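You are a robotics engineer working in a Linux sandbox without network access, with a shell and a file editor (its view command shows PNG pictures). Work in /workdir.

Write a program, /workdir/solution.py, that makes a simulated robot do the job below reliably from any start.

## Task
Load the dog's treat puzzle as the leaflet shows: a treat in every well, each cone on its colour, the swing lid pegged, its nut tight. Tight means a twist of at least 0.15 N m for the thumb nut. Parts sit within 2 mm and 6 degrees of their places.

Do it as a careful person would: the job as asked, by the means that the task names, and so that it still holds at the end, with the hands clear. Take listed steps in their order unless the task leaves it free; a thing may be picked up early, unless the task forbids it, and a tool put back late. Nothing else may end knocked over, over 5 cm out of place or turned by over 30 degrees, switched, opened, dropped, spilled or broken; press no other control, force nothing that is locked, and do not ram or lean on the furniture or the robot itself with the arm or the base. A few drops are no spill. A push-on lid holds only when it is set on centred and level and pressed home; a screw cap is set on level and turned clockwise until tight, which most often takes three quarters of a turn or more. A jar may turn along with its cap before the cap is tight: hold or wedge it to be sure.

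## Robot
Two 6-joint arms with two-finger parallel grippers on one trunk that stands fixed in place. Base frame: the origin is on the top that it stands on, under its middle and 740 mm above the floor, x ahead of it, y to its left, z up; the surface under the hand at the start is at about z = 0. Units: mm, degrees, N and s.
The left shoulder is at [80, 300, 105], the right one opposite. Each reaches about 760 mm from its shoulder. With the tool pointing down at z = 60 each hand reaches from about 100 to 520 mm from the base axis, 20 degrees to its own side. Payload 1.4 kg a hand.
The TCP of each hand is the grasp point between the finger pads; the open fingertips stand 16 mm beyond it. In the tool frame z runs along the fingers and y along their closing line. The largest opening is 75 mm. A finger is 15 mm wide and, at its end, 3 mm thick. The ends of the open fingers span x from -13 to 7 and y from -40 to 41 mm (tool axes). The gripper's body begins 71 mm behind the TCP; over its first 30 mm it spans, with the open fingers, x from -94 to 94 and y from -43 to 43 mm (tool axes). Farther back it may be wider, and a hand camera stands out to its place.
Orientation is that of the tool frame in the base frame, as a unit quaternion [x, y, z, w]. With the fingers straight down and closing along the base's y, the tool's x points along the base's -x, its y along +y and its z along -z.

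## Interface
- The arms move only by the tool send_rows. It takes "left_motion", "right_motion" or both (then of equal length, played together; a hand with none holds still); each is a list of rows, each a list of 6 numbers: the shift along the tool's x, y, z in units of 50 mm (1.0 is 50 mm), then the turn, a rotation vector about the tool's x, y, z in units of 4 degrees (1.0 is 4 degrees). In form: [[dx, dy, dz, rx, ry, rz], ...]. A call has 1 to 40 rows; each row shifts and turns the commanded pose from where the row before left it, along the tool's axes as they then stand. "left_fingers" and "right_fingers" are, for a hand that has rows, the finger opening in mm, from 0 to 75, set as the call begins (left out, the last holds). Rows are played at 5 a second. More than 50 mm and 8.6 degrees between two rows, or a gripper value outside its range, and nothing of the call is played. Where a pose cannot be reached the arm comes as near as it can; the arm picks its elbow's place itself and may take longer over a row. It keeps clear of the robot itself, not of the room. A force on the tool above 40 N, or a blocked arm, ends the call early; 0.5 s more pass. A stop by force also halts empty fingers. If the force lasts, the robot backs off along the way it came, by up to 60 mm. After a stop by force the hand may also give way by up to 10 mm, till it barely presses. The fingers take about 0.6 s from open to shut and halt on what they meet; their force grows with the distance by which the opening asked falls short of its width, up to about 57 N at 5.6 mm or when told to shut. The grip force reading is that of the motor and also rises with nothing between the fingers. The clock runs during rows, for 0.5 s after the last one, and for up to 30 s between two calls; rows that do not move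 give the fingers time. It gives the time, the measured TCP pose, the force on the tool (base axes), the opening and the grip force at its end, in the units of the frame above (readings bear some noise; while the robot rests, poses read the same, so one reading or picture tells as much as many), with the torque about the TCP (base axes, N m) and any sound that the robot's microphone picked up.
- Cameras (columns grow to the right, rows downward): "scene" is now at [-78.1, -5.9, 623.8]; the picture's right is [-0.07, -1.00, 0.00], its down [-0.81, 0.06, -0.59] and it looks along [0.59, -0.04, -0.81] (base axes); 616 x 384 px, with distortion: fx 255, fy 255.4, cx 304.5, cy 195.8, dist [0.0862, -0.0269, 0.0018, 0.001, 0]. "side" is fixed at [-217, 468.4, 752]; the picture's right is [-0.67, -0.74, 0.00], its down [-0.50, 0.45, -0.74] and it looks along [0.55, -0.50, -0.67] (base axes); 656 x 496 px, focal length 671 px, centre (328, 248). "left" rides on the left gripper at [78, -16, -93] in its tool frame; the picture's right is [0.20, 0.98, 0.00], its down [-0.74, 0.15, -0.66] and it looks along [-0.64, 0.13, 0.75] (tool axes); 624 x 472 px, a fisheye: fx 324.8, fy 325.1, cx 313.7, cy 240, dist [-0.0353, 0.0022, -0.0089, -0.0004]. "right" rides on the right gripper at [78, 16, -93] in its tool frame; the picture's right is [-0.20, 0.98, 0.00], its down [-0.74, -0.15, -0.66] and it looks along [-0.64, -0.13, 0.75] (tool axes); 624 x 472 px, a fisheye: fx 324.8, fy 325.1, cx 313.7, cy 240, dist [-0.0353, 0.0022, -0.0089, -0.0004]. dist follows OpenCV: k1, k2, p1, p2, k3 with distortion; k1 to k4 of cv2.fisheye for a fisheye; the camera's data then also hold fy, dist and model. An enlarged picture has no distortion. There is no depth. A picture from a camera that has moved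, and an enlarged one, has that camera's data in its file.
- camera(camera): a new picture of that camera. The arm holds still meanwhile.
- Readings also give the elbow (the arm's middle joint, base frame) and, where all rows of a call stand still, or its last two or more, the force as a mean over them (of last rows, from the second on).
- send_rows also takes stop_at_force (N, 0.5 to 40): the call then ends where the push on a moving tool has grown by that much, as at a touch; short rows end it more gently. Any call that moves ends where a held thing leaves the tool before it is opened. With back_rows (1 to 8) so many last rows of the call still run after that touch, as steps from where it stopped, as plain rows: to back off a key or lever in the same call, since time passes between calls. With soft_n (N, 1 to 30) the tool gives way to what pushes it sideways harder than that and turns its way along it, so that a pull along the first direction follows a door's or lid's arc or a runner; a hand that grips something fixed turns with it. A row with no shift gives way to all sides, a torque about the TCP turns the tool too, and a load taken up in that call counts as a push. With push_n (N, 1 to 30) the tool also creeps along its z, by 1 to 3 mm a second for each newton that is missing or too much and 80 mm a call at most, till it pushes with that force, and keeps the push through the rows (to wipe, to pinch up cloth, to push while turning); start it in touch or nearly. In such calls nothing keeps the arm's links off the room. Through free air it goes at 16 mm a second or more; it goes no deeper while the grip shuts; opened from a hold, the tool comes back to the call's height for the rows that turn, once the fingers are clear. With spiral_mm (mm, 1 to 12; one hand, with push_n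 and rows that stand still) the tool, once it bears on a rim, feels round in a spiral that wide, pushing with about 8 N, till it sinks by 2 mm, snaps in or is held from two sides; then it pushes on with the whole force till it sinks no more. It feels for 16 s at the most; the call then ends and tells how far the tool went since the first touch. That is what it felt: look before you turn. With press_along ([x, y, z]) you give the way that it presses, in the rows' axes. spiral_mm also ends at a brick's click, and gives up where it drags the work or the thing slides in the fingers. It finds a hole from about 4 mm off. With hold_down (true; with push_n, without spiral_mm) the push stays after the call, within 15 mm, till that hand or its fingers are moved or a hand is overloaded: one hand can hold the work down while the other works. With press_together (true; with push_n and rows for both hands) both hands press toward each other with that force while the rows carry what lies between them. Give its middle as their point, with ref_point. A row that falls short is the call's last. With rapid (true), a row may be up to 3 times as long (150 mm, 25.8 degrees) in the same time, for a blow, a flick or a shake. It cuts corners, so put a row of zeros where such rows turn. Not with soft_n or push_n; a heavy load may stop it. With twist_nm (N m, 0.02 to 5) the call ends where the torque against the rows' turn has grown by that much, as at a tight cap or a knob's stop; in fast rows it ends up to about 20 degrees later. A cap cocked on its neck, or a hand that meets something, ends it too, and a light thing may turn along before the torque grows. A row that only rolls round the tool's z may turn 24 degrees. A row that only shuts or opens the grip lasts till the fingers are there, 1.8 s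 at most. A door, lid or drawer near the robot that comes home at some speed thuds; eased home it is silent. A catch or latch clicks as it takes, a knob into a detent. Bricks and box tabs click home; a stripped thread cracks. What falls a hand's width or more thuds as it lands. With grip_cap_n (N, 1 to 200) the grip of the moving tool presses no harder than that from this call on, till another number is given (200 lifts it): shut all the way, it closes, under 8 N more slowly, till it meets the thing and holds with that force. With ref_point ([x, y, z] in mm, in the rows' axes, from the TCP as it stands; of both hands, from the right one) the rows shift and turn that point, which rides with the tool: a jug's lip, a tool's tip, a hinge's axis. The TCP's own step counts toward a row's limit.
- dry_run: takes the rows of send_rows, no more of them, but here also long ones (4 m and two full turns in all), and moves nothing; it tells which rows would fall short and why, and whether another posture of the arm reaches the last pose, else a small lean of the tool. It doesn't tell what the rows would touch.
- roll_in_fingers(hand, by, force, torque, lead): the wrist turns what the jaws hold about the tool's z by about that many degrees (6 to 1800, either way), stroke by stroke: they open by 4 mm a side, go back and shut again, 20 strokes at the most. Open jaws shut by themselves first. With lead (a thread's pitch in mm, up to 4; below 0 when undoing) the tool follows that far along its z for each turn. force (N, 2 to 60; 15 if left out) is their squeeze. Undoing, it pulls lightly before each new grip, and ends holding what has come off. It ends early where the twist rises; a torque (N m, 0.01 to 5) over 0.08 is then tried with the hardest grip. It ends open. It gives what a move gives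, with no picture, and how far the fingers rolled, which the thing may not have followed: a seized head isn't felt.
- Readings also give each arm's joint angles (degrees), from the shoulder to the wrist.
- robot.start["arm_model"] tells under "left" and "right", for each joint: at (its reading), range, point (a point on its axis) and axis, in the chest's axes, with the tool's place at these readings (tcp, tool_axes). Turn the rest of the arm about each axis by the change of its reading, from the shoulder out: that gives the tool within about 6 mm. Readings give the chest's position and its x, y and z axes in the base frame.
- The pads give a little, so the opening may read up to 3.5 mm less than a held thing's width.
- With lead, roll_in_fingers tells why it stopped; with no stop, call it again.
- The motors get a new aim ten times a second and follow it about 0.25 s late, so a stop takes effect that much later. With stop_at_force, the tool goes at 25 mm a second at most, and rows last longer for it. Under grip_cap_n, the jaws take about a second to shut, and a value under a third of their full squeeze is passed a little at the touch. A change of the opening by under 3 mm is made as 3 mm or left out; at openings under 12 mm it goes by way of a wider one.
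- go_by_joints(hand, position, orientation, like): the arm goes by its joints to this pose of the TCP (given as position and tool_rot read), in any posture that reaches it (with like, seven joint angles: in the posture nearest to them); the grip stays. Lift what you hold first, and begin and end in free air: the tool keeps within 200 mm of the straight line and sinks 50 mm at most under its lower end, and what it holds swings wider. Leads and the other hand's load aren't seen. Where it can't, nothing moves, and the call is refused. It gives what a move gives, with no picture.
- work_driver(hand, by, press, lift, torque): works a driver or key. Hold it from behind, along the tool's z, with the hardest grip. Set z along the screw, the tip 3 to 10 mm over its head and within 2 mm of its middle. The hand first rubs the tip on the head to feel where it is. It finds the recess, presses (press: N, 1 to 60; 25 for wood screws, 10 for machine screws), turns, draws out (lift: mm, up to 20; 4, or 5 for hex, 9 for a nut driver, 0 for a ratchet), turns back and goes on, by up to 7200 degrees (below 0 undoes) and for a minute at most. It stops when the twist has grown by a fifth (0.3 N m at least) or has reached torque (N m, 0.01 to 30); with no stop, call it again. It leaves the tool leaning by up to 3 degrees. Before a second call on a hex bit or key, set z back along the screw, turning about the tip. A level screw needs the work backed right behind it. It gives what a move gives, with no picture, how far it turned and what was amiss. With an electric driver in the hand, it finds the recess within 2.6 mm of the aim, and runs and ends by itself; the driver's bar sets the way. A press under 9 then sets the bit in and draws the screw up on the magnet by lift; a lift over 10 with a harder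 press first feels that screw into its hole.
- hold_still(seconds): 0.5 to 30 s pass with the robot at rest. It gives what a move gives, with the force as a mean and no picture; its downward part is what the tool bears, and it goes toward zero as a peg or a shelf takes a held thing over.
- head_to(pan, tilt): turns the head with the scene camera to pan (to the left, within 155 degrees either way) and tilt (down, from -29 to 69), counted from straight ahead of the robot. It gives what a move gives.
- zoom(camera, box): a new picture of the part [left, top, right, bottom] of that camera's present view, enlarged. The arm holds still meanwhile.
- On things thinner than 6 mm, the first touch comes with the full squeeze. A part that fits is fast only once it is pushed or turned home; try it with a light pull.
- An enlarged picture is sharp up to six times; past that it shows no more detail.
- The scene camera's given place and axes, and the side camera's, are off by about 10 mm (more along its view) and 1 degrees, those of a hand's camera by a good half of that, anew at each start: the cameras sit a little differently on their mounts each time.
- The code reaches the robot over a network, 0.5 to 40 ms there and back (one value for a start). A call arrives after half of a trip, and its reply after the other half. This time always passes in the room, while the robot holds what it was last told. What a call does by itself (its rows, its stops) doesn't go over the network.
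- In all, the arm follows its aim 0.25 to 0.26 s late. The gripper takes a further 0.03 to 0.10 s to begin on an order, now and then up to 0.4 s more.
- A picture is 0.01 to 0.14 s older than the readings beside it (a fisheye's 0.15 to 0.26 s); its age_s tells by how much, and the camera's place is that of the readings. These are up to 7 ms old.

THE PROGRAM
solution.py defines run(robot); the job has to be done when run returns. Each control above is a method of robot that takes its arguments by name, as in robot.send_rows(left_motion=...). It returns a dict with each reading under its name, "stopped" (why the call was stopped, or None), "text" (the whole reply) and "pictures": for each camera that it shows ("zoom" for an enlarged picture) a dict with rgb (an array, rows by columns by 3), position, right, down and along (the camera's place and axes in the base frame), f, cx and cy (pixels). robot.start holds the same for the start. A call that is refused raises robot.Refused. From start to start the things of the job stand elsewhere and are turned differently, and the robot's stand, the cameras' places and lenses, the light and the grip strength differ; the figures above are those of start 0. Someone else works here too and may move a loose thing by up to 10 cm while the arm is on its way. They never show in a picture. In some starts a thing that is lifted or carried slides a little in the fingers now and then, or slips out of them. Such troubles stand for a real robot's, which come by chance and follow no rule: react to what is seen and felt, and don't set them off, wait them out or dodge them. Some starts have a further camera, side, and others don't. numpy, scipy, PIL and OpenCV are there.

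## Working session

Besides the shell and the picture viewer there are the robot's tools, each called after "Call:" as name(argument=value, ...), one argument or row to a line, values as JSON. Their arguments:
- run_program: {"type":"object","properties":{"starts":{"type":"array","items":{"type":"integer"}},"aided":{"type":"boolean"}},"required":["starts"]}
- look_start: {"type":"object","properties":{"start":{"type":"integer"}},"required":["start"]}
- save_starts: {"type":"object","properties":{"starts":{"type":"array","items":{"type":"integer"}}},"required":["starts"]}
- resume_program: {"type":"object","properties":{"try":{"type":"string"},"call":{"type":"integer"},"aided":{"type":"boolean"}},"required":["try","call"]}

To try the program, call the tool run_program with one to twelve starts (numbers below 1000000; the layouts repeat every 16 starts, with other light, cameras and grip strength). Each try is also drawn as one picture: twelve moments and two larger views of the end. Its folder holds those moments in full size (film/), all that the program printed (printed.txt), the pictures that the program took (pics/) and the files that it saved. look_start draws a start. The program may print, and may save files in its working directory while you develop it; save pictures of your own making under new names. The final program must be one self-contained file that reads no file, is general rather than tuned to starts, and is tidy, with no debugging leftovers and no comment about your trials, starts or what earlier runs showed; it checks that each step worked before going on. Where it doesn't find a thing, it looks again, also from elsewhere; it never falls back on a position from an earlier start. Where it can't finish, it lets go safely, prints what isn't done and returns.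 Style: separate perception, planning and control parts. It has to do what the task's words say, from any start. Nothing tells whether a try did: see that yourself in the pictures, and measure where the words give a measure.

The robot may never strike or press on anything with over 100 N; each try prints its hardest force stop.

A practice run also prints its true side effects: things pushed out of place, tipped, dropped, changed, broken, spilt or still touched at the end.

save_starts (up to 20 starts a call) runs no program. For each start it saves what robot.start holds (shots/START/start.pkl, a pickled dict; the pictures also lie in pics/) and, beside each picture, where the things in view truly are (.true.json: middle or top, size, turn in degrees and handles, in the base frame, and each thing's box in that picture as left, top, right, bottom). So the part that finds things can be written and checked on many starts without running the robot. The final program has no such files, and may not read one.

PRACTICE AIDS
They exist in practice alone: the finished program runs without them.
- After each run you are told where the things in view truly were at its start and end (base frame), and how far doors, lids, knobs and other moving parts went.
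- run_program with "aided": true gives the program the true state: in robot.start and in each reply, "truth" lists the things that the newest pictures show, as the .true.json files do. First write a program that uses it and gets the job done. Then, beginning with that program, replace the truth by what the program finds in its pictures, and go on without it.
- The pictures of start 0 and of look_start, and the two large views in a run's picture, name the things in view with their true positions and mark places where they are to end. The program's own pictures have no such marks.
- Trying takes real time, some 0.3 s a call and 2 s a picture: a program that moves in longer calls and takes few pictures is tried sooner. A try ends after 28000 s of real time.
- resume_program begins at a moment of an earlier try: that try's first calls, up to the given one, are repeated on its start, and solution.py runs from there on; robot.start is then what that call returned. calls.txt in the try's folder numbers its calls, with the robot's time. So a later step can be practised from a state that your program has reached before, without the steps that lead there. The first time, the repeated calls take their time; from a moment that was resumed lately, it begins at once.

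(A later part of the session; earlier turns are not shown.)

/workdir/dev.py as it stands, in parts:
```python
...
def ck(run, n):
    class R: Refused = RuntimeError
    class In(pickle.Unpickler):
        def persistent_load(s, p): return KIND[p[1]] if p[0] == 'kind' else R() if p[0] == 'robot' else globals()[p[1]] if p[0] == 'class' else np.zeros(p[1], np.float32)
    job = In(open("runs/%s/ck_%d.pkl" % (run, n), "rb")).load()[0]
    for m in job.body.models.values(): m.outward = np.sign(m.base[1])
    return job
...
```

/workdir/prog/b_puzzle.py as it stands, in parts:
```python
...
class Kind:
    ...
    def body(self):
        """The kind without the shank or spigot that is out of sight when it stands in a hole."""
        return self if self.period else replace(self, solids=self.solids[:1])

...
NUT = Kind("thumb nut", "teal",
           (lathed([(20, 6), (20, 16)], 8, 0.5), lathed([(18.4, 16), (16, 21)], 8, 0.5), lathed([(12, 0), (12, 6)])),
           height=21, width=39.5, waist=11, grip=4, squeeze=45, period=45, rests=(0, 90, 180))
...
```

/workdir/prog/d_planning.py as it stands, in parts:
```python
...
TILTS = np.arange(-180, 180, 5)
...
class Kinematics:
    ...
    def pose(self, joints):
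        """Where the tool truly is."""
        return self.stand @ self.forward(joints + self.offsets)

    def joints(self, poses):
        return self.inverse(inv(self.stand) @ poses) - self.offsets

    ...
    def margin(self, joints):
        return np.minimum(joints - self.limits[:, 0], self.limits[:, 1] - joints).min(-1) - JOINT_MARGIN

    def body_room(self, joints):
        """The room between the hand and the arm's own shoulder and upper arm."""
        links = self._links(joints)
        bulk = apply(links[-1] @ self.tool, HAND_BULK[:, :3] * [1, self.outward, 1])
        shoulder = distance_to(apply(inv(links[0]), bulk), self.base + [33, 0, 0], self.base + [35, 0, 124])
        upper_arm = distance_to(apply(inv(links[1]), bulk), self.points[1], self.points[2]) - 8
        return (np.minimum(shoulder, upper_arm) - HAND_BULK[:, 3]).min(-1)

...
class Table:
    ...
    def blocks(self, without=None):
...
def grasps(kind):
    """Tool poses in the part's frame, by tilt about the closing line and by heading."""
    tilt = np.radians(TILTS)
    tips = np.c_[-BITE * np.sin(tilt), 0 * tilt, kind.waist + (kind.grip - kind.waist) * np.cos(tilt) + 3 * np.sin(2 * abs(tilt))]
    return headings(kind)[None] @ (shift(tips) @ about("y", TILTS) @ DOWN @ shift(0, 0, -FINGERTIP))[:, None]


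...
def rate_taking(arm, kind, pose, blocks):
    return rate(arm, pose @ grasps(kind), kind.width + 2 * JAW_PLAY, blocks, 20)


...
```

```bash
cd /workdir && cat prog/e_control.py prog/f_lookout.py
```

```text
# ======================================================================================================================
# Control
# ======================================================================================================================

DITHER = np.outer((-1) ** np.arange(12) * np.linspace(1, 0, 12, endpoint=False), [0.7, 0.6, -0.8, 1.0, 1.5, 1.5])
FRICTION_LAG = np.array([0.2, 0.3, 0.15, 0.3, 0.35, 0.3])
MOST_TRIM = 1.5         # by which a joint can sag under its command; beyond that, the command is not what it is taken for
HELD_UP = 3.5           # by which the tool trails its aim when it has met something
BEARING_DOWN = 10.0     # by which the aim lies under the tool to make the soft arm press
PARK_BEARING = 75.0
CAMERA_PLACE = np.array([77.6, -16.1, -93.3])   # in the frame of the left tool


class Setback(Exception):
    """A step did not go as expected; the table has to be looked at again."""


def box_around(pixels, size, spare):
    low, high = pixels.min(0) - spare, pixels.max(0) + spare
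    middle, half = np.clip((low + high) / 2, 0, size), np.maximum((high - low) / 2, 55)
    return [int(edge) for edge in np.r_[np.maximum(middle - half, 0), np.minimum(middle + half, size)]]


class Arm:
    """Moves one arm to true poses. Its joints sag and stick, so every aim is checked against the readings."""

    def __init__(self, robot, side, table):
        self.robot, self.side, self.table = robot, side, table
        self.model = Kinematics(robot.start, side)
        self.bias = np.zeros(3)                 # to be added to the tool's position as it is read
        self._note(robot.start)
        self.lens = View(robot.start["pictures"][side])
        self.mount = inv(self.reading) @ self.lens.pose
        self.mount[:3, 3] = CAMERA_PLACE * [1, self.model.outward, 1]
        self._refine(self.lens, 1.0)
        self.command, self.trim = self.joints, np.zeros(6)
        self.held, self.hold = None, None       # the kind in the fingers, and its pose in the tool's frame
        self.parked = None

    def _note(self, reply):
        rotation = Rotation.from_quat(reply[self.side + "_tool_rot"]).as_rotvec(degrees=True)
        self.reading = shift(reply[self.side + "_position"] + self.bias) @ turn(rotation)
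        self.joints = self.model.inverse(self.reading)
        self.width = reply[self.side + "_gripper_width"]

    def _refine(self, view, gain):
        """Corrects the reading of the tool by the place of its camera, which is read more truly."""
        error = view.eye - (self.reading @ self.mount)[:3, 3]
        self.bias, self.reading = self.bias + gain * error, shift(error) @ self.reading
        self.joints = self.model.inverse(self.reading)

    @property
    def pose(self):
        return self.model.pose(self.joints)

    @property
    def points(self):
        load = [] if self.held is None else [apply(self.hold, self.held.points[::4])]
        return np.vstack([hand_points(self.width), *load])

    # --------------------------------------------------------------------------------------------------------- moving

    def _rows(self, path):
        poses = self.model.forward(np.vstack([self.command, path]))
        steps = inv(poses[:-1]) @ poses[1:]
        return np.c_[steps[:, :3, 3] / 50, rotation_of(steps) / 4]

    def _send(self, rows, opening=None, **options):
        if opening is not None:
            options[self.side + "_fingers"] = float(np.clip(opening, 0, 75))
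        reply = self.robot.send_rows(**{self.side + "_motion": rows.tolist()}, **options)
        self.parked = None
        self._note(reply)
        return reply

    def play(self, path, **options):
        """Commands the joint angles, one to a row. True if that ended at a torque given among the options."""
        for start in range(0, len(path), 40):
            part = path[start:start + 40]
            reply = self._send(self._rows(part), **options)
            self.command = part[-1]
            if reply["stopped"] or "out of reach" in reply["text"]:
                self.command, self.trim = self.joints, np.zeros(6)
                if "torque" in str(reply["stopped"]):
                    return True
                raise Setback(f"the {self.side} arm was stopped: {reply['stopped'] or 'out of reach'}")
        return False

    def follow(self, joints, step=28.0, swing=6.0, **options):
        """Passes through the joint angles in rows of at most step mm and swing degrees, and comes to rest."""
        way = np.vstack([self.command, joints + self.trim])
        rows = self._rows(way[1:])
        lengths = [norm(rows[:, :3]) * 50 / step, norm(rows[:, 3:]) * 4 / swing, abs(np.diff(way, axis=0)).max(1) / 7]
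        run = np.r_[0, np.cumsum(np.max(lengths, 0) + 1e-6)]
        at = np.linspace(0, run[-1], int(run[-1]) + 2)[1:]
        return self.play(np.array([np.interp(np.r_[at, at[-1]], run, column) for column in way.T]).T, **options)

    def line(self, pose, step=12.0):
        """Goes straight to the pose, leading each joint by as much as its friction holds it back."""
        first = self.model.pose(self.command - self.trim)
        joints = self.model.joints(between(first, pose, 2 + int(norm(gap(pose, first)[:3]) / 10)))
        self.follow(joints + FRICTION_LAG * np.clip((joints - self.joints) / 0.6, -1, 1), step)

    def settle(self, pose, within):
        """Comes to rest at the pose. A fading dither shakes the joints out of their friction."""
        aim, trim, above = self.model.joints(pose), self.trim, np.inf
        if norm(gap(pose, self.pose)) > 6:
            self.line(pose)
        for gain in (0.9, 0.6, 0.5, 0.4):
            self.play(aim + self.trim + np.vstack([DITHER, np.zeros((2, 6))]))
            before, above = above, self.pose[2, 3] - pose[2, 3]
            if above > 1.5 * HELD_UP and abs(above - before) < 2.5:
                self.command, self.trim = self.joints + trim, trim
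                raise Setback(f"the {self.side} hand has met something")
            wanted = self.trim + gain * (aim - self.joints)
            self.trim = np.clip(wanted, -MOST_TRIM, MOST_TRIM)
            self.command = self.command - (wanted - self.trim)
            if norm(gap(pose, self.pose)[:3] * [1, 1, 0.5]) < within:
                break

    def lower(self, pose, stage=9.0, free_to=0.0):
        """Goes straight down to the pose in stages, and gives up where it is held up. Returns the height left.

        A further push tells that from friction. It steers against drift in free air, which ends at free_to above the pose."""
        height, steer = self.pose[2, 3] - pose[2, 3], np.zeros(3)
        for z in np.linspace(height, 0, 2 + int(abs(height) / stage))[1:]:
            self.line(shift(steer + z * UP) @ pose, step=5.0)
            miss = gap(self.pose, pose)[:3]
            if miss[2] > z + HELD_UP:
                steer[2] -= 3.0
                self.line(shift(steer + z * UP) @ pose, step=5.0)
                if self.pose[2, 3] - pose[2, 3] > miss[2] - 1.4:
                    return miss[2]
            if z >= free_to:
                steer[:2] = np.clip(steer[:2] - 0.8 * miss[:2], -1.5, 1.5)
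        return self.pose[2, 3] - pose[2, 3]

    def rise(self, straight=0.0):
        """Goes up by so much without turning, and on to travelling height."""
        if straight:
            self.line(eased(self.model, shift(straight * UP) @ self.pose[None])[0], step=7.0)
        top = eased(self.model, self.pose[None], self.points)[0]
        if top[2, 3] > self.pose[2, 3] + 3:
            self.follow(self._slope(self.pose, top))

    def _slope(self, first, last):
        return self.model.joints(eased(self.model, between(first, last, 6)))

    def _route(self, pose):
        ends = eased(self.model, np.array([self.pose, pose]), self.points)
        return plan_crossing(self.model, *ends, self.points, self.table.walls())

    def cross(self, pose, **options):
        """Goes at travelling height to the pose, or to above it."""
        self.rise()
        self.follow(self._route(pose), **options)
        if abs(self.command - self.trim - self.joints).max() > MOST_TRIM:
            self.command = self.joints + self.trim

    def hover(self, pose, within):
        """Crosses to the pose, comes down to it and settles there."""
        self.cross(pose)
        self.follow(self._slope(self.pose, pose), step=16.0)
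        self.settle(eased(self.model, pose[None])[0], within)

    def choose(self, tools, cost, purpose):
        """The index of the most promising tool pose to which the robot's own body leaves a way."""
        for index in by_promise(tools, cost):
            route = self._route(tools[index])
            slope = self._slope(self.model.pose(route[-1]), tools[index])
            way = np.vstack([route[::-1 - len(route) // 30][::-1], slope, self.model.joints(tools[index])])
            if "fall short" not in self.robot.dry_run(**{self.side + "_motion": self._rows(way + self.trim).tolist()})["text"]:
                return index
        raise Setback(f"the {self.side} arm has no way to {purpose}")

    def park(self, bearing=PARK_BEARING):
        if self.parked != bearing:
            self.cross(self.model.polar(bearing * self.model.outward, 240, 195.0, tilt=10.0))
            self.parked = bearing

    # -------------------------------------------------------------------------------------------------------- fingers

    def set_fingers(self, opening, rows=3, **options):
        self.play(np.tile(self.command, (rows, 1)), opening=opening, **options)

    def grip(self, kind, hold):
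        self.set_fingers(0, rows=6, grip_cap_n=kind.squeeze)
        self.held, self.hold = kind, hold
        if not self.holding():
            self.let_go(JAW_PLAY)
            raise Setback(f"the fingers did not close on the {kind.name}")

    def holding(self):
        return self.held is not None and -6 < self.width - self.held.width < 4.5

    def let_go(self, play):
        kind, self.held = self.held, None
        self.set_fingers(max(self.width, kind.width) + 2 * play)

    def feel_in(self, radius):
        """Presses down and searches in a spiral for the way in."""
        self._send(np.zeros((3, 6)), push_n=6, spiral_mm=radius, press_along=(-UP @ self.pose[:3, :3]).tolist())
        self.command = self.joints + self.trim

    def _nearest(self, poses):
        return norm(rotation_of(inv(self.pose) @ poses)).argmin()

    def twist(self, stroke, torque, swing):
        """Turns on through a stroke, bearing down so that the work does not turn along. True if the torque is reached."""
        pressing = shift(0, 0, -BEARING_DOWN) @ stroke[self._nearest(stroke):]
        self.line(pressing[0], step=4.0)
        if self.follow(self.model.joints(pressing), swing=swing, twist_nm=torque):
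            return True
        self.line(stroke[-1], step=4.0)
        return False

    def turn_back(self, stroke):
        self.follow(self.model.joints(stroke[self._nearest(stroke)::-1]), swing=7.0)
        self.settle(stroke[0], within=1.2)

    # --------------------------------------------------------------------------------------------------------- camera

    def raw_look(self, points=None):
        """A picture with its pose as the robot reads it; enlarged, if points are given that it is to show."""
        if points is None:
            view = View(self.robot.camera(camera=self.side)["pictures"][self.side])
        else:
            pixels = self.lens.pixels(apply(self.lens.pose @ inv(self.pose @ self.mount @ self.model.camera_slip), points))
            view = View(self.robot.zoom(camera=self.side, box=box_around(pixels, self.lens.size, 25))["pictures"]["zoom"])
        self._refine(view, 0.25)
        return view

    def look(self, points=None):
        """The same with its true pose."""
        view = self.raw_look(points)
        view.pose = self.model.camera(self.joints, view.pose)
        return view

    def hidden(self, view, load=True):
        """The mask of what the fingers, and what they hold, cover in a picture."""
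        solids = [apply(self.pose, finger(side, self.width)[k:k + 18]) for side in (-1, 1) for k in (0, 12, 24)]
        if load and self.held is not None:
            solids += [apply(self.pose @ self.hold, solid) for solid in self.held.solids]
        return view.cover(solids, grow=round(0.8 * view.scale(self.pose[:3, 3])))


class Body:
    """The two arms, of which one works at a time, and the head."""

    def __init__(self, robot, table):
        self.robot = robot
        self.arms = {side: Arm(robot, side, table) for side in ("left", "right")}
        self.models = {side: arm.model for side, arm in self.arms.items()}
        self.head_lens, self.head_error = None, np.eye(4)

    def use(self, side):
        """That arm, with the other one out of its way."""
        for other, arm in self.arms.items():
            if other != side and arm.parked != PARK_BEARING:
                arm.park()
        return self.arms[side]

    def nearest_arm(self, point):
        return self.use(min(self.models, key=lambda side: self.models[side].radius(point)))

    def park(self, bearing=PARK_BEARING):
        for arm in sorted(self.arms.values(), key=lambda arm: arm.parked is not None):
            arm.park(bearing)

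    def face_table(self):
        self.robot.head_to(pan=0, tilt=62)

    def look(self, points=None):
        """A picture of the head's camera; enlarged, if points are given that it is to show."""
        if points is None:
            view = self.head_lens = View(self.robot.camera(camera="scene")["pictures"]["scene"])
        else:
            box = box_around(self.head_lens.pixels(points), self.head_lens.size, 0)
            view = View(self.robot.zoom(camera="scene", box=box)["pictures"]["zoom"])
        view.pose = self.head_error @ view.pose
        return view


# ======================================================================================================================
# Looking: where perception and control together keep the map of the table up to date
# ======================================================================================================================

TABLE_BOX = (-60, 760, -640, 660)
BOARD_BOX = (40, 600, -400, 450)
TILES = [[[x, y, 0] for x in xs for y in ys] for xs in ((-30, 300), (220, 560)) for ys in ((-620, -130), (-240, 260), (150, 640))]


class Lookout:
    def __init__(self, body, table):
        self.body, self.table = body, table

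    def get_bearings(self, first_view):
        """Brings both arms and the head's camera into one frame, by way of the board."""
        body, table = self.body, self.table
        table.feet = [model.base for model in body.models.values()]
        table.board = search_board(first_view, BOARD_BOX)
        table.leaflet, table.trays = search_furniture(first_view, TABLE_BOX, table.board)
        body.face_table()
        seen = self.board_from_head()
        for _ in range(4):
            boards = [self.calibrate(body.use(side)) for side in body.arms]
            before, seen = seen, self.board_from_head()
            if norm(gap(seen, before)[[0, 1, 5]]) < 6:
                break
        else:
            raise Setback("the board does not stay still")
        table.board = between(*boards, 2)[0]
        for model, board in zip(body.models.values(), boards):
            model.stand = table.board @ inv(board) @ model.stand
        table.feet = [apply(model.stand, model.base) for model in body.models.values()]
        body.head_error = table.board @ inv(seen)
        table.leaflet, table.trays = search_furniture(body.look(), TABLE_BOX, table.board)

    def calibrate(self, arm):
        """Finds the errors of an arm and its camera from its latest looks at the board, once these agree."""
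        table, sightings, views, poses = self.table, [], [], []
        for _ in range(4 * SIGHTINGS):
            poses = poses or list(plan_sightings(arm.model, arm.lens, arm.mount, table))
            pose = eased(arm.model, poses.pop()[None], arm.points)[0]
            arm.cross(pose, opening=75)
            arm.settle(pose, within=10)
            view = arm.raw_look()
            views.append(view)
            seen = locate_board(view, table.board, UNKNOWN)
            if seen is None:
                continue
            if norm(gap(seen, table.board)[:2]) > 45:
                poses, sightings = [], []
            table.board = levelled(seen)
            sightings.append((arm.joints, view.pose, inv(view.pose) @ seen))
            if len(sightings) >= SIGHTINGS:
                tip_rays = view.rays(find_fingertips(views, arm.mount)) @ view.pose[:3, :3]
                board, misfit = arm.model.calibrate(sightings[-SIGHTINGS:], tip_rays)
                if misfit < 2:
                    return board
        raise Setback(f"the {arm.side} camera could not be calibrated on the board")

    # ------------------------------------------------------------------------------------------------ the whole table

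    def board_from_head(self):
        self.body.park()
        for attempt in range(4):
            view = self.body.look()
            rough = search_board(view, BOARD_BOX) if attempt % 2 else self.table.board
            view = self.body.look(apply(rough, [[x, y, 0] for x in (-150, 150) for y in (-105, 105)]))
            seen = locate_board(view, rough, UNKNOWN, cargo=self.table.cargo())
            if seen is not None:
                return seen
        raise Setback("the board is not in sight")

    def survey(self):
        """Maps the loose things anew."""
        self.table.board, self.table.loose = levelled(self.board_from_head()), []
        self.look_over_table()

    def search(self):
        """Looks for what the survey has missed: with the arms elsewhere, and with the hands' cameras."""
        self.body.park(15.0)
        self.look_over_table()
        for side in self.body.arms:
            arm = self.body.use(side)
            for pose in plan_search(arm.model):
                arm.cross(pose, opening=75)
                self.take_stock(arm.look())

    def look_over_table(self):
        self.take_stock(self.body.look(), [LID])
        for tile in TILES:
            self.take_stock(self.body.look(tile))

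    def take_stock(self, view, kinds=PARTS):
        for kind in kinds:
            for readings in find_parts(view, kind, self.table.level):
                agreement, pose = readings[0]
                self.table.note(Thing(kind, pose, 12 * max(0.0, 0.75 - agreement)))

    # ---------------------------------------------------------------------------------------------- from close at hand

    def see_board(self, arm):
        """A picture of the hand's camera and the board's pose in it."""
        view = arm.look()
        board = locate_board(view, self.table.board, ON_LEVEL, arm.hidden(view), self.table.cargo())
        if board is None:
            raise Setback("the board is not where it was")
        self.table.board = levelled(board)
        return view, board

    def find_thing(self, arm, thing):
        """Makes out how a thing lies that the map has only roughly."""
        view, kind = arm.look(), thing.kind
        guesses = [(0.6, thing.pose)]
        for readings in find_parts(view, kind, self.table.level):
            if norm((Thing(kind, readings[0][1]).middle - thing.middle)[:2]) < 22:
                guesses += [reading for lean in kind.rests
                            for reading in [r for r in readings if abs(lean_of(r[1]) - lean) < 1][:2]]
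        guesses = [pose for _, pose in sorted(guesses, key=lambda reading: -reading[0])]
        self._update(thing, locate_resting(view, kind, guesses, arm.hidden(view)), 25)

    def see_thing(self, arm, thing):
        """Measures the pose of a thing that lies just under the hand."""
        view = arm.look(None if thing.kind is LID else thing.points)
        self._update(thing, locate_resting(view, thing.kind, [thing.pose], arm.hidden(view)), 8)

    @staticmethod
    def _update(thing, pose, within):
        if pose is None or norm((Thing(thing.kind, pose).middle - thing.middle)[:2]) > within:
            raise Setback(f"the {thing.kind.name} is not where it was seen")
        thing.pose = aligned(thing.kind, pose, thing.pose)

    def see_load(self, arm):
        """Measures how the part lies in the fingers."""
        kind = arm.held
        if not arm.holding():
            raise Setback(f"the {kind.name} has slipped out of the fingers")
        view = arm.look(None if kind is LID else apply(arm.pose @ arm.hold, kind.points))
        expected = arm.pose @ arm.hold
        pose = locate_held(view, kind, expected, arm.pose @ shift(0, 0, FINGERTIP - BITE), arm.hidden(view, load=False))
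        if pose is None:
            raise Setback(f"the {kind.name} cannot be made out in the fingers")
        arm.hold = inv(arm.pose) @ aligned(kind, pose, expected)

    def see_place(self, arm, place):
        """The pose of a place at the level of the board, and how far its mouth is off that."""
        view, board = self.see_board(arm)
        return place.pose(board, 0), lid_offset(view, place, board, arm.hidden(view)) if place.kind is PEG else np.zeros(3)

    def inspect(self, arm, place):
        """Whether the place, which the hand is above, holds its part as it should."""
        view, board = self.see_board(arm)
        kind, home = place.kind, place.pose(board)
        if kind is not LID:
            view = arm.look(apply(home, np.vstack([kind.body.points, kind.body.points + 12 * UP])))
        if kind is TREAT:
            return well_is_filled(view, place, board)
        pose = locate_placed(view, place, board, arm.hidden(view))
        return pose is not None and place.holds(aligned(kind, pose, home), board)
```

```bash
cd /workdir && cat tmp/tr.sh; tmp/tr.sh 032_start45 430 520 200 | head -120
```

```text
#!/bin/sh
# tr.sh run from to [width]
awk -v a=$2 -v b=$3 '{n=substr($1,2)+0; if (n>=a && n<=b) print}' runs/$1/trace.txt | cut -c1-${4:-170}
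[432 662s] settle [ 1.  -0.  -0.  -0.1 -0.1  0.5] trim [ 0.8  0.2  0.5 -1.3  0.9  0.2]
[433 662s] locate_resting thumb nut q=0.96/125/4 [ 0.3  1.3  1.2  0.2  7.4 -0.3] at [ 150.1 -270.1    0.5] lean 0
[437 666s] lower left 8.2 [-0.6 -0.1]
[437 666s] SETBACK the fingers met something beside the thumb nut
[442 674s] locate_board q=0.94/636/1 [ 0.5  0.3 -0.2 -0.  -0.   0. ]
[449 674s] survey thumb nut(149,-270|0.0) spacer(233,460|3.7) yellow cone(424,223|0.0) green cone(441,154|0.0) red cone(371,338|0.0)
[449 674s] plan_move ==== right thumb nut from [ 148.8 -269.8    0. ] to (0.0, 36.0) cost 18.8
[452 681s] locate_resting thumb nut q=0.93/122/21 [ -1.    1.1  20.6 150.3  80.4  -1. ] at [ 147.6 -269.9   20.6] lean 170
[452 681s] plan_move ==== right thumb nut from [ 147.6 -269.9   20.6] to [132.6  -7.4  18.5] cost 51.8
[483 725s] search thumb nut(148,-272|0.0|L170) spacer(233,460|3.7) yellow cone(424,223|0.0) green cone(441,154|0.0) red cone(371,338|0.0) peg(487,-117|2.1) spacer(165,730|2.2|L89) peg(481,-74|1.3) spa
[483 725s] plan_move ==== right thumb nut from [ 147.6 -269.9   20.6] to [132.6  -7.4  18.5] cost 51.8
[486 733s] locate_resting thumb nut q=0.81/106/30 [ 0.1 -0.2 -2.7  0.  -0.  -0.4] at [ 148.4 -271.6   -2.7] lean 0
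[486 733s] plan_move ==== right thumb nut from [ 148.4 -271.6   -2.7] to (0.0, 36.0) cost 27.2
[517 777s] search thumb nut(148,-272|0.0) spacer(233,460|3.7) yellow cone(424,223|0.0) green cone(441,154|0.0) red cone(371,338|0.0) peg(487,-117|2.1) spacer(165,730|2.2|L89) spacer(391,-19|3.1) space
[517 777s] plan_move ==== right thumb nut from [ 148.4 -271.6   -2.7] to (0.0, 36.0) cost 27.2
[520 784s] locate_resting thumb nut q=0.95/124/16 [ 1.5 -0.5 -1.  -3.3 -9.4  1.4] at [ 150.7 -272.    -1. ] lean 10
```

```bash
cd /workdir && cat prog/b_puzzle.py; cat devtail.py; cat dev.py
```

```text
# ======================================================================================================================
# The puzzle. A part's origin is the middle of its foot; the board's is the middle of its top.
# ======================================================================================================================

BOARD_SIZE, BOARD_TOP = (244.0, 156.0), 32.0
RINGS = {"red": (-75.0, -40.0), "yellow": (0.0, -40.0), "green": (75.0, -40.0)}
WELLS = (*RINGS.values(), (-48.0, 36.0), (48.0, 36.0))
WELL_RADIUS, WELL_DEPTH = 17.3, 22.5
STUD, STUD_HEIGHT = (0.0, 36.0), 33.0
THREAD_START, THREAD_PITCH = 30.0, 1.5
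LID_SIZE = (220.0, 45.0)
PEG_HOLES = ((-90.0, 36.0), (90.0, 36.0))
PEG_SHANK, CONE_SPIGOT = 24.0, 7.5
TRAY_SIZE, TRAY_FLOOR, TRAY_RIM = (260.0, 240.0), 4.0, 12.0
LEAFLET_WIDTH = 400.0


def lathed(profile, sides=48, phase=0.0):
    angles = (np.arange(sides) + phase) * 2 * np.pi / sides
    return np.vstack([np.c_[r * np.cos(angles), r * np.sin(angles), np.full(sides, z)] for r, z in profile])


def slab(length, width, corner, profile):
    """A rounded rectangle; the profile gives the inset at each height."""
    points = lathed([(corner - inset, z) for inset, z in profile], phase=0.5)
    points += np.sign(points) * [length / 2 - corner, width / 2 - corner, 0]
    return np.vstack([points, *(points[::3] * [share, 1, 1] for share in (0.2, 0.6))])


@dataclass(frozen=True, eq=False)
class Kind:
    name: str
    colour: str
    solids: tuple           # corners of its convex pieces, the body first
    circles: tuple = ()     # (x, y, z, radius, what lies inside) on its flat top; below 0: what lies outside
    height: float = 0.0
    width: float = 0.0      # between the fingers
    waist: float = 0.0      # height of the middle of the band that the fingers hold
    grip: float = 0.0       # height of the fingertips when they come from above
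    squeeze: float = 25.0   # N
    period: float = 0.0     # turn after which it offers the fingers the same faces; 0 if it is round
    rests: tuple = (0,)     # leans at which it can come to rest

    @property
    def points(self):
        return np.vstack(self.solids)

    @property
    def body(self):
        """The kind without the shank or spigot that is out of sight when it stands in a hole."""
        return self if self.period else replace(self, solids=self.solids[:1])

    def resting(self, lean):
        """Its pose at a lean, with its middle over the origin of the floor."""
        pose = about("y", lean) @ shift(0, 0, -self.height / 2)
        return shift(0, 0, -apply(pose, self.points)[:, 2].min()) @ pose


BOARD = Kind("board", "blue", (slab(*BOARD_SIZE, 24.5, [(2, -30), (0.2, -28.2), (0.2, -1.8), (2, 0)]),), (
    *((x, y, 0, radius, colour) for colour, (x, y) in RINGS.items() for radius in (27.46, -23.25)),
    *((x, y, 0, WELL_RADIUS, "hole") for x, y in WELLS),
    *((x, y, 0, 6.4, "hole") for x, y in PEG_HOLES)))
TREAT = Kind("treat", "brown", (lathed([(11.2, 0), (12.47, 2), (12.47, 13), (11.2, 15)]),),
             height=15, width=25, waist=7.5, grip=4.5, squeeze=5, rests=(0, 90))
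LID = Kind("swing lid", "orange", (slab(*LID_SIZE, 11.5, [(0.5, 0), (0, 0.5), (0, 10.5), (0.5, 11)]),),
           ((-90, 0, 11, 7.0, "hole"), (0, 0, 11, 5.6, "hole"), (90, 0, 11, 7.0, "hole")),
           height=11, width=45, waist=5.5, grip=2.5, squeeze=35, period=180)
PEG = Kind("peg", "purple", (lathed([(11, PEG_SHANK), (11, 37.7), (8, 42)]), lathed([(4.5, 0), (5.9, 2), (5.9, PEG_SHANK)])),
           height=42, width=22, waist=31, grip=26, rests=(0, 90))
SPACER = Kind("spacer", "black", (lathed([(16, 0), (16, 10)]),), height=10, width=32, waist=5, grip=2.5, rests=(0, 90))
NUT = Kind("thumb nut", "teal",
           (lathed([(20, 6), (20, 16)], 8, 0.5), lathed([(18.4, 16), (16, 21)], 8, 0.5), lathed([(12, 0), (12, 6)])),
           height=21, width=39.5, waist=11, grip=4, squeeze=45, period=45, rests=(0, 90, 180))
CONES = {colour: Kind(colour + " cone", colour,
                      (lathed([(22, CONE_SPIGOT), (21.6, 23), (19.5, 37.7), (12, 39.2), (4, 40)]),
                       lathed([(15, 0), (16.5, 1.5), (16.5, CONE_SPIGOT)])),
                      height=40, width=43, waist=19, grip=12, rests=(0, 90, 180)) for colour in RINGS}
PARTS = (TREAT, LID, PEG, SPACER, NUT, *CONES.values())


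def levelled(board):
    return shift(*board[:2, 3], BOARD_TOP) @ about("z", yaw_of(board))


def aligned(kind, pose, like):
    """The same pose of a part, turned within its symmetry to be nearest to another."""
    turned = inv(pose) @ like
    angle = np.degrees(np.arctan2(turned[1, 0] - turned[0, 1], turned[0, 0] + turned[1, 1]))
    return pose @ about("z", angle - wrap(angle, kind.period) if kind.period else angle)


@dataclass(eq=False)
class Thing:
    kind: Kind
    pose: np.ndarray
    doubt: float = 0.0      # counts against taking it

    @property
    def middle(self):
        return apply(self.pose, UP * self.kind.height / 2)

    @property
    def points(self):
        return apply(self.pose, self.kind.points)

    def kin(self, others, within):
        """Those of the others that are of its kind and near it."""
        return [other for other in others if other.kind is self.kind and norm((other.middle - self.middle)[:2]) < within]


@dataclass(eq=False)
class Place:
    """Where a part belongs, in the frame of the board."""
    kind: Kind
    xy: tuple
    seat: float         # height of the part's foot when it is home
    entry: float        # and where it may first touch on its way there
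    leeway: float       # by which it may be off the middle as it goes in
    thread: float = 0.0     # by which it has then to be screwed down
    filled: bool = False

    @property
    def done(self):
        return self.filled and not self.thread

    @property
    def release(self):
        """The height at which the fingers let go. They don't fit into a well, so a treat falls the last bit."""
        return 0.0 if self.kind is TREAT else self.seat

    def pose(self, board, z=None):
        return board @ shift(*self.xy, self.seat if z is None else z)

    def holds(self, pose, board):
        """Whether a part seen at this pose is home."""
        miss = gap(pose, self.pose(board))
        return norm(miss[:2]) < 3 and (self.kind is not LID or abs(miss[5]) < 5)


def leaflet_steps():
    """The places to be filled, step by step as the leaflet shows them."""
    lid, spacer = LID.height, LID.height + SPACER.height
    return [[Place(TREAT, xy, -WELL_DEPTH, -TREAT.grip, 0.7) for xy in WELLS],
            [Place(LID, STUD, 0, STUD_HEIGHT, 0.6)],
            [Place(PEG, xy, lid - PEG_SHANK, lid, 0.9) for xy in PEG_HOLES],
            [Place(SPACER, STUD, lid, STUD_HEIGHT, 0.6)],
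            [Place(NUT, STUD, THREAD_START, STUD_HEIGHT, 0.6, thread=THREAD_START - spacer)],
            [Place(CONES[colour], xy, -CONE_SPIGOT, 0, 0.9) for colour, xy in RINGS.items()]]




# ---- development tracing (not part of the final program)
import zlib as _zl, pickle as _pk, time as _tm, traceback as _tb
np.set_printoptions(precision=1, suppress=True, linewidth=200)
_LOG = open('trace.txt', 'w'); _S = dict(n=0, t=0, calls=0, fits=[], job=None)
def _log(*a): print('[%d %.0fs]' % (_S['calls'], _S['t']), *a, file=_LOG, flush=True)
class _Spy:
    def __init__(s, r): s._r = r; s.start = r.start; s.Refused = r.Refused
    def __getattr__(s, k):
        def call(**kw):
            r = getattr(s._r, k)(**kw); _S['calls'] += 1; _S['t'] = r.get('time_s', _S['t'])
            if k == 'send_rows': _S['reply'] = r
            if 'sound' in r['text'] or 'heard' in r['text']: _log('SOUND', [l for l in r['text'].split('\n') if 'sound' in l or 'heard' in l])
            if r.get('truth'): _S['truth'] = r['truth']
            if r.get('stopped') or k in ('roll_in_fingers',) or 'spiral_mm' in kw or (k == 'dry_run' and 'short' in r['text']):
                _log(k, '|', ' '.join(l for l in r['text'].split('\n') if not l.startswith(('left_', 'right_', 'chest', 'head', 'time')))[:500])
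            return r
        return call
_vi = View.__init__
def _vinit(s, p): _vi(s, p); s.call = _S['calls']
View.__init__ = _vinit
def _wrap(owner, name, show):
    f = getattr(owner, name) if owner else globals()[name]
    def g(*a, **k):
        out = f(*a, **k)
        m = show(out, *a, **k)
        if m is not None: _log(name, m)
        return out
    setattr(owner, name, g) if owner else globals().__setitem__(name, g)
def _fit(out, view, kind, guess, spread, reach, hidden=None, pivot=None):
    _S['last'] = _S.get('last', [])[-30:] + [out]; _S['nfit'] = _S.get('nfit', 0) + 1
    _S['fits'].append(dict(call=view.call, cam=view.pose, kind=kind.name, nsolids=len(kind.solids), guess=guess, pose=out.pose, share=out.share, edges=out.edges, spread=spread, reach=reach, pivot=pivot,
                           hidden=None if hidden is None else _zl.compress(np.packbits(hidden).tobytes())))
def _q(pose):
    n = _S.pop('nfit', 1); f = [x for x in _S['last'] if x.pose is pose] or [max(_S['last'][-n:], key=lambda x: x.merit)]
    return '%sq=%.2f/%d/%d' % ('NONE ' if pose is None else '', f[0].share, f[0].edges, n)
def _g(k, o, g): return '' if o is None else gap(aligned(k, o, g), g)
_wrap(None, 'fit', _fit)
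_wrap(None, 'locate_board', lambda o, v, g, *a, **k: '%s %s' % (_q(o), '' if o is None else gap(o, g)))
_wrap(None, 'locate_resting', lambda o, v, k, g, *a: '%s %s %s at %s lean %s' % (k.name, _q(o), _g(k, o, g[0]), o is not None and o[:3, 3], o is not None and round(lean_of(o))))
_wrap(None, 'locate_held', lambda o, v, k, g, p, *a: '%s %s %s' % (k.name, _q(o), '' if o is None else _g(k, inv(p) @ o, inv(p) @ g)))
_wrap(None, 'locate_placed', lambda o, v, p, b, *a: '%s %s %s' % (p.kind.name, _q(o), '' if o is None else _g(p.kind, inv(b) @ o, p.pose(np.eye(4)))))
def _well(o, v, p, b):
    m, r, a = (v.cover([apply(p.pose(b, 0), lathed([(WELL_RADIUS + more, 0)]))]) for more in (0, 1.5, 4.5)); im = cv2.GaussianBlur(v.image, (0, 0), 1); br = im[..., 0] > 1.3 * im[..., 2] + 5
    c = np.argwhere(m & (br > .5))[:, ::-1]
    return '%.2f %.3f off %s' % (br[m].mean(), br[a & ~r].mean(), len(c) and (v.on_level(c.mean(0), BOARD_TOP - 8.5) - p.pose(b)[:3, 3])[:2])
_wrap(None, 'well_is_filled', _well)
_wrap(None, 'lid_offset', lambda o, *a: '%s %s' % (o, _q(1)))
_wrap(None, 'plan_move', lambda m, *a: m and '==== %s %s from %s to %s cost %.1f' % (m.side, m.thing.kind.name, m.thing.pose[:3, 3], m.place.xy if m.spot is None else m.spot[:3, 3], m.cost))
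_wrap(Kinematics, 'calibrate', lambda o, s, *a: 'misfit %.2f board %s %.1f dq %s slip %s stand %s' % (o[1], o[0][:3, 3], yaw_of(o[0]), s.offsets, gap(s.camera_slip, np.eye(4)), gap(s.stand, np.eye(4))))
_wrap(Arm, 'settle', lambda o, s, p, within=0: '%s trim %s' % (gap(p, s.pose), s.trim) if within < 5 else None)
_wrap(Arm, 'lower', lambda o, s, p, **k: 'left %.1f %s' % (o, gap(p, s.pose)[:2]))
_wrap(Arm, 'grip', lambda o, s, k, h: 'width %.1f hold %s tilt %.0f q %s' % (s.width, h[:3, 3], 180 - lean_of(s.pose), s.joints.round()))
def _stock(o, s, *a): return ' '.join('%s(%.0f,%.0f|%.1f%s)' % (t.kind.name, *t.middle[:2], t.doubt, '' if lean_of(t.pose) < 5 else '|L%d' % lean_of(t.pose)) for t in s.table.loose)
_wrap(Lookout, 'survey', _stock); _wrap(Lookout, 'search', _stock)
_wrap(Lookout, 'inspect', lambda o, *a: str(o))
_wrap(Lookout, 'get_bearings', lambda o, s, *a: 'board %s %.1f trays %s leaflet %s err %s' % (s.table.board[:2, 3], yaw_of(s.table.board), [t[:2, 3].tolist() for t in s.table.trays], s.table.leaflet[:2, 3], gap(s.body.head_error, np.eye(4))))
_si = Setback.__init__
def _sinit(s, *a): _si(s, *a); _log('SETBACK', *a)
Setback.__init__ = _sinit
_ji = Job.__init__
def _jinit(s, r): _ji(s, r); _S['job'] = s
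Job.__init__ = _jinit
import io as _io, base64 as _b64, zlib as _zl
_KINDS = {k.name: k for k in PARTS + (BOARD,)}
class _Out(_pk.Pickler):
    def persistent_id(s, o):
        if isinstance(o, Kind): return ('kind', o.name)
        if isinstance(o, _Spy): return ('robot', 0)
        if _S['job'] is not None and o is _S['job'].troubles: return ('big', (1,))
        if isinstance(o, np.ndarray) and o.size > 100000: return ('big', o.shape)
        if isinstance(o, type) and globals().get(o.__name__) is o and o.__module__ == Job.__module__: return ('class', o.__name__)
def _save(job):
    b = _io.BytesIO(); _Out(b).dump((job, _S['calls'])); open('ck_%d.pkl' % _S['calls'], 'wb').write(b.getvalue())
def _restore(robot, data):
    class In(_pk.Unpickler):
        def persistent_load(s, p): return _KINDS[p[1]] if p[0] == 'kind' else robot if p[0] == 'robot' else globals()[p[1]] if p[0] == 'class' else np.zeros(p[1], np.float32)
    job, _S['calls'] = In(_io.BytesIO(data)).load(); _S['job'] = job
    return job
_adv = Job.advance
def _advance(s, *a, **k): _save(s); return _adv(s, *a, **k)
Job.advance = _advance
_tig = Job.tighten
def _tighten(s, *a): _save(s); return _tig(s, *a)
Job.tighten = _tighten
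_wrap(None, 'plan_tightening', lambda o, *a: '==== %s %d deg tilt %.0f' % (o[0], 5 * (len(o[1]) - 1), 180 - lean_of(o[1][0])))
_wrap(Arm, 'twist', lambda o, s, st, torque, swing: '%s %.2f at %d/%d %s F %s M %s' % (o, torque, s._nearest(st), len(st) - 1, gap(st[s._nearest(st)], s.pose), _S['reply'][s.side + '_ft_force'], _S['reply'][s.side + '_moment']))
_RESUME = None
_run = run
def _resumed(robot, job): job.troubles = (Setback, robot.Refused); job.work(); job.leave(); job.report()
def run(robot):
    robot = _Spy(robot)
    try: _resumed(robot, _restore(robot, _zl.decompress(_b64.b64decode(_RESUME)))) if _RESUME else _run(robot)
    except Exception: _log(_tb.format_exc()); print(_tb.format_exc()[-400:])
    finally: _pk.dump(_S['fits'], open('fits.pkl', 'wb'))
import zlib, glob, json, pickle, sys, time
from PIL import Image
for _f in sorted(glob.glob('/workdir/prog/[a-z]_*.py')): exec(compile(open(_f).read(), _f, 'exec'))
np.set_printoptions(precision=2, suppress=True, linewidth=170)
def load(path):
    d = json.load(open(path + '.json')); d['rgb'] = np.array(Image.open(path + '.png').convert('RGB')); return View(d)
def dots(im, px, c, r=0):
    for p in np.reshape(px, (-1, 2)):
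        if np.abs(p).max() < 5000: cv2.circle(im, tuple(np.round(p).astype(int).tolist()), r, c, -1)
def rect(T, size, n=40):
    t = np.linspace(-1, 1, n); o = np.ones(n)
    return apply(T, np.c_[np.r_[t, t, o, -o] * size[0] / 2, np.r_[o, -o, t, t] * size[1] / 2, np.zeros(4 * n)])
def sheet(ims, cols, name='tmp/m.png'):
    h = max(i.shape[0] for i in ims); w = max(i.shape[1] for i in ims); rows = -(-len(ims) // cols)
    out = np.zeros((rows * h, cols * w, 3), np.uint8)
    for k, i in enumerate(ims): out[k // cols * h:k // cols * h + i.shape[0], k % cols * w:k % cols * w + i.shape[1]] = i
    Image.fromarray(out).save(name)
NAMES = {'round dog treat': 'treat', 'locking peg': 'peg', 'spacer ring': 'spacer', 'red hiding cone': 'red cone', 'green hiding cone': 'green cone', 'yellow hiding cone': 'yellow cone'}
KIND = {k.name: k for k in PARTS + (BOARD,)}
def fitview(run, f):
    v = load(picfile(run, f['call'])); v.pose = f['cam']; return v
def picfile(run, call):
    C = [int(l.split()[0]) for l in open(run + '/calls.txt') if l.split()[-1] in ('camera', 'zoom')]
    P = sorted((p[:-4] for p in glob.glob(run + '/pics/*.png') if '/000_' not in p), key=lambda p: int(p.split('/')[-1].split('_')[0]))
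    return P[C[-len(P):].index(call)]
def fithidden(v, f): return None if f['hidden'] is None else np.unpackbits(np.frombuffer(zlib.decompress(f['hidden']),np.uint8))[:v.size.prod()].reshape(v.size[::-1]) > 0
def overlay(run, f, size=400, pose=None, crop=True):
    v = fitview(run, f); k = KIND[f['kind']]; k = replace(k, solids=k.solids[:f.get('nsolids', 9)]); pose = f['pose'] if pose is None else pose; hid = fithidden(v, f)
    pts = [circle(*c[:4])[0] for c in k.circles] + ([outline(v, pose, k.solids)[0]] if k.solids else [])
    px = v.pixels(apply(pose, np.vstack(pts))); im = np.clip(255 * (v.image / 255) ** .8, 0, 255).astype(np.uint8)
    c = np.clip((px.min(0) + px.max(0)) / 2, 0, v.size); h = min(max(np.ptp(px, axis=0).max() * .85, 30), 312) if crop else 312
    if not crop: c = v.size / 2
    s = size / (2 * h); M = np.float32([[s, 0, size / 2 - s * c[0]], [0, s, size / 2 - s * c[1]]])
    im = cv2.warpAffine(im, M, (size, size), flags=cv2.INTER_CUBIC)
    if hid is not None:
        m = cv2.warpAffine(np.uint8(hid), M, (size, size)); im[(m > 0) & (cv2.erode(m, np.ones((3, 3))) == 0)] = (90, 90, 0)
    found, n = match_edges(v, k, pose, 3, hid)
    dots(im, (px - c) * s + size / 2, (255, 255, 255)); dots(im, (found[:, 3:5] - c) * s + size / 2, (0, 255, 0), 1)
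    cv2.putText(im, '%d %s %.2f' % (f['call'], f['kind'], f['share']), (4, 14), 0, .45, (255, 255, 0), 1); return im
def fits(run): return pickle.load(open(run + '/fits.pkl', 'rb'))
def show(run, calls, cols=4, size=380, kind=None, crop=True):
    F = fits(run); ims = []
    for c in calls:
        c_f = [f for f in F if f['call'] == c and (kind is None or f['kind'] == kind)]
        c_f = [f for f in c_f if f['kind'] == c_f[-1]['kind']]
        ims.append(overlay(run, max(c_f, key=lambda f: f['share'] * f['edges']), size, crop=crop))
    sheet(ims, cols)
import io
def ck(run, n):
    class R: Refused = RuntimeError
    class In(pickle.Unpickler):
        def persistent_load(s, p): return KIND[p[1]] if p[0] == 'kind' else R() if p[0] == 'robot' else globals()[p[1]] if p[0] == 'class' else np.zeros(p[1], np.float32)
    job = In(open("runs/%s/ck_%d.pkl" % (run, n), "rb")).load()[0]
    for m in job.body.models.values(): m.outward = np.sign(m.base[1])
    return job
def cks(run): return sorted(int(p.split('_')[-1][:-4]) for p in glob.glob('runs/%s/ck_*.pkl' % run))
```

```bash
cd /workdir && tmp/tr.sh 032_start45 418 437 220; echo ...; tmp/tr.sh 032_start45 520 640 220 | cut -c1-220 | head -60; sed -n 1,40p runs/032_start45/printed.txt | cut -c1-200
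```

```text
[418 638s] lower left 1.3 [ 0.1 -0.6]
[422 643s] locate_board q=0.94/537/1 [-0.7 -0.1  0.2 -0.   0.   0.1]
[423 643s] locate_placed spacer q=0.81/96/1 [-0.3 -0.3 -0.   0.  -0.  -0. ]
[423 643s] inspect True
[423 643s] plan_move ==== right thumb nut from [ 148.8 -269.8    0. ] to (0.0, 36.0) cost 14.6
[426 649s] locate_resting thumb nut q=0.99/130/16 [ 1.4  0.4 -0.6 -0.3 -7.2  1.9] at [ 149.9 -271.4   -0.6] lean 7
[432 662s] settle [ 1.  -0.  -0.  -0.1 -0.1  0.5] trim [ 0.8  0.2  0.5 -1.3  0.9  0.2]
[433 662s] locate_resting thumb nut q=0.96/125/4 [ 0.3  1.3  1.2  0.2  7.4 -0.3] at [ 150.1 -270.1    0.5] lean 0
[437 666s] lower left 8.2 [-0.6 -0.1]
[437 666s] SETBACK the fingers met something beside the thumb nut
...
[520 784s] locate_resting thumb nut q=0.95/124/16 [ 1.5 -0.5 -1.  -3.3 -9.4  1.4] at [ 150.7 -272.    -1. ] lean 10
[525 795s] settle [-0.  -0.2 -0.2  0.2  0.   0.1] trim [-0.3  1.2  0.  -1.   1.1 -0.5]
[526 795s] locate_resting thumb nut q=0.97/127/4 [-0.7  1.6  1.3  3.   9.7  0. ] at [ 150.1 -270.4    0.3] lean 0
[530 800s] lower left 7.8 [-0.2 -0.1]
[530 800s] SETBACK the fingers met something beside the thumb nut
[535 808s] locate_board q=0.94/636/1 [ 0.   0.  -0.2 -0.  -0.   0. ]
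[542 808s] survey thumb nut(149,-270|0.0) spacer(233,460|3.8) yellow cone(424,223|0.0) green cone(441,155|0.0) red cone(371,338|0.0)
[542 808s] plan_move ==== right thumb nut from [ 148.8 -269.8    0. ] to (0.0, 36.0) cost 30.8
[573 852s] search thumb nut(149,-270|0.0) yellow cone(424,223|0.0) green cone(441,155|0.0) red cone(371,338|0.0) spacer(235,463|3.6) peg(488,-118|2.7) spacer(251,536|3.6) spacer(164,729|2.3|L89) treat(253,-39|3.6) peg(48
[573 852s] plan_move ==== right thumb nut from [ 148.8 -269.8    0. ] to (0.0, 36.0) cost 30.8
[576 860s] locate_resting thumb nut q=0.88/115/30 [ 0.1  1.6 -4.   9.8  1.4 -0.1] at [ 149.4 -270.    -4. ] lean 10
[576 860s] SETBACK the right arm has no way to take the thumb nut
[579 864s] locate_board q=0.94/637/1 [-0.   0.  -0.1 -0.  -0.  -0. ]
[586 864s] survey thumb nut(149,-270|0.0) yellow cone(423,223|0.0) green cone(441,154|0.0) spacer(235,463|3.8) red cone(371,338|0.0)
[586 864s] plan_move ==== right thumb nut from [ 148.8 -269.9    0. ] to (0.0, 36.0) cost 34.6
[617 908s] search thumb nut(149,-270|0.0) yellow cone(423,223|0.0) green cone(441,154|0.0) red cone(371,338|0.0) spacer(387,-606|2.7) spacer(235,462|3.6) peg(487,-117|2.8) spacer(253,536|2.8) spacer(168,745|2.3) peg(482,
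[617 908s] plan_move ==== right thumb nut from [ 148.8 -269.9    0. ] to (0.0, 36.0) cost 34.6
[620 915s] locate_resting thumb nut q=0.97/127/16 [ 0.6 -0.6 -0.5 -3.7 -5.5 -0.2] at [ 149.9 -272.1   -0.5] lean 7
[625 927s] settle [ 0.7 -1.3 -0.3 -0.2 -0.   0.2] trim [-1.4  1.4  0.4 -1.2  1.5 -0.6]
[626 927s] locate_resting thumb nut q=0.94/122/4 [-0.1  1.6  1.   3.8  6.4 -0.3] at [ 149.8 -270.5    0.5] lean 1
[629 930s] lower left -0.6 [0.2 0.2]
[630 932s] grip width 38.4 hold [-7.2 -0.  20.1] tilt 36 q [ 11.  13. 132.  70.  86.   3.]
[635 940s] locate_held thumb nut q=0.86/74/7 [-1.2 -0.5  0.1 -0.4 -0.5  4. ]
[636 940s] locate_board q=0.93/486/1 [-0.5 -0.3  0.4 -0.   0.1  0.1]
The puzzle is loaded.
```

```bash
cd /workdir && cat tmp/s2.py; cat tmp/t33.py; ls runs/032_start45 | head -50; ls shots | head -60
```

```text
exec(open('dev.py').read())
ims=[]
for a in sys.argv[1:]:
    run,c,kind,*n=a.split(':'); run='runs/'+run; G=[f for f in fits(run) if f['call']==int(c) and f['kind']==kind.replace('_',' ')]
    f=G[int(n[0])] if n else max(G,key=lambda f:f['share']*f['edges']**.5)
    ims.append(overlay(run,f,620,crop=kind not in('board','swing_lid')))
sheet(ims,3)
exec(open('dev.py').read())
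ims=[]
for a in sys.argv[1:]:
    r,c=a.split(':'); im=np.array(Image.open(picfile('runs/'+r,int(c))+'.png').convert('RGB')); s=500/max(im.shape[:2]); ims.append(cv2.resize(im,None,fx=s,fy=s,interpolation=cv2.INTER_AREA))
sheet(ims,3)
calls.txt
ck_127.pkl
ck_162.pkl
ck_186.pkl
ck_224.pkl
ck_259.pkl
ck_299.pkl
ck_348.pkl
ck_386.pkl
ck_423.pkl
ck_449.pkl
ck_452.pkl
ck_486.pkl
ck_542.pkl
ck_586.pkl
ck_62.pkl
ck_661.pkl
ck_761.pkl
ck_799.pkl
ck_825.pkl
ck_858.pkl
ck_886.pkl
ck_95.pkl
film
film.png
fits.pkl
pics
printed.txt
solution.py
trace.txt
0
1
10
11
12
13
14
15
2
3
4
5
6
7
8
9
```

```bash
cd /workdir && export PYTHONPATH=.:$PYTHONPATH; python3 tmp/t33.py 032_start45:426 032_start45:433 032_start45:526 032_start45:626 032_start45:449 032_start45:452; grep -n "^43[3-8] \|^52[6-9] \|^530 " runs/032_start45/calls.txt; cat > tmp/u1.py <<'E'
exec(open('dev.py').read())
job=ck('032_start45',423); T=job.table; m=job.body.models['right']
th=[t for t in T.loose if t.kind is NUT][0]
print(th.pose, T.feet, T.trays, T.board)
c=rate_taking(m,NUT,th.pose,T.blocks(th)); G=th.pose@grasps(NUT)
for i in np.argsort(c.ravel())[:12]:
    a,b=np.unravel_index(i,c.shape); j=m.joints(G[a,b]); print(TILTS[a],b*45,round(c[a,b],1),j.round(),m.body_room(j).round(1),m.margin(j).round(1))
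E
python3 tmp/u1.py
```

```text
433:433 661.7 s zoom
434:434 663.1 s send_rows
435:435 664.4 s send_rows
436:436 665.5 s send_rows
437:437 666.5 s send_rows
438:438 669.0 s send_rows
526:526 795.2 s zoom
527:527 796.6 s send_rows
528:528 797.9 s send_rows
529:529 799.0 s send_rows
530:530 800.0 s send_rows
[[  -0.79   -0.61    0.    148.82]
 [   0.61   -0.79    0.   -269.83]
 [   0.      0.      1.      0.  ]
 [   0.      0.      0.      1.  ]] [array([ 61.98, 300.61,  -1.88]), array([  61.74, -300.2 ,   -7.31])] [array([[   0.03,   -1.  ,    0.  ,  362.5 ],
       [   1.  ,    0.03,    0.  , -350.  ],
       [   0.  ,    0.  ,    1.  ,    6.  ],
       [   0.  ,    0.  ,    0.  ,    1.  ]]), array([[ -0.03,  -1.  ,   0.  , 352.5 ],
       [  1.  ,  -0.03,   0.  , 235.  ],
       [  0.  ,   0.  ,   1.  ,   6.  ],
       [  0.  ,   0.  ,   0.  ,   1.  ]])] [[  0.96   0.29   0.   347.49]
 [ -0.29   0.96   0.   -92.95]
 [  0.     0.     1.    32.  ]
 [  0.     0.     0.     1.  ]]
35 180 9.7 [-16.   7. 139.  67.  76.  18.] 9.3 13.2
30 180 9.9 [-14.   1. 141.  65.  77.  20.] 5.0 14.6
30 225 10.0 [ 12.   7. 135.  68.  86.   4.] 1.8 12.4
35 225 10.4 [ 12.  13. 133.  70.  86.   4.] 6.6 10.4
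20 180 11.3 [-11. -10. 145.  63.  80.  25.] -4.2 16.8
25 180 12.5 [-13.  -4. 143.  64.  78.  23.] 0.5 15.8
40 225 14.3 [ 12.  18. 130.  72.  86.   3.] 10.8 8.3
40 270 15.1 [ 39.  16. 132.  71.  97. -10.] -3.6 9.5
40 180 21.5 [-17.  13. 137.  68.  75.  16.] 13.3 11.7
25 225 21.7 [ 12.   2. 137.  66.  86.   4.] -3.2 14.2
175 0 inf [   6.  120.  110. -226.   92.  136.] -0.9 -146.2
175 45 inf [  16.  119.  109. -223.   89.  171.] 21.0 -143.2
```

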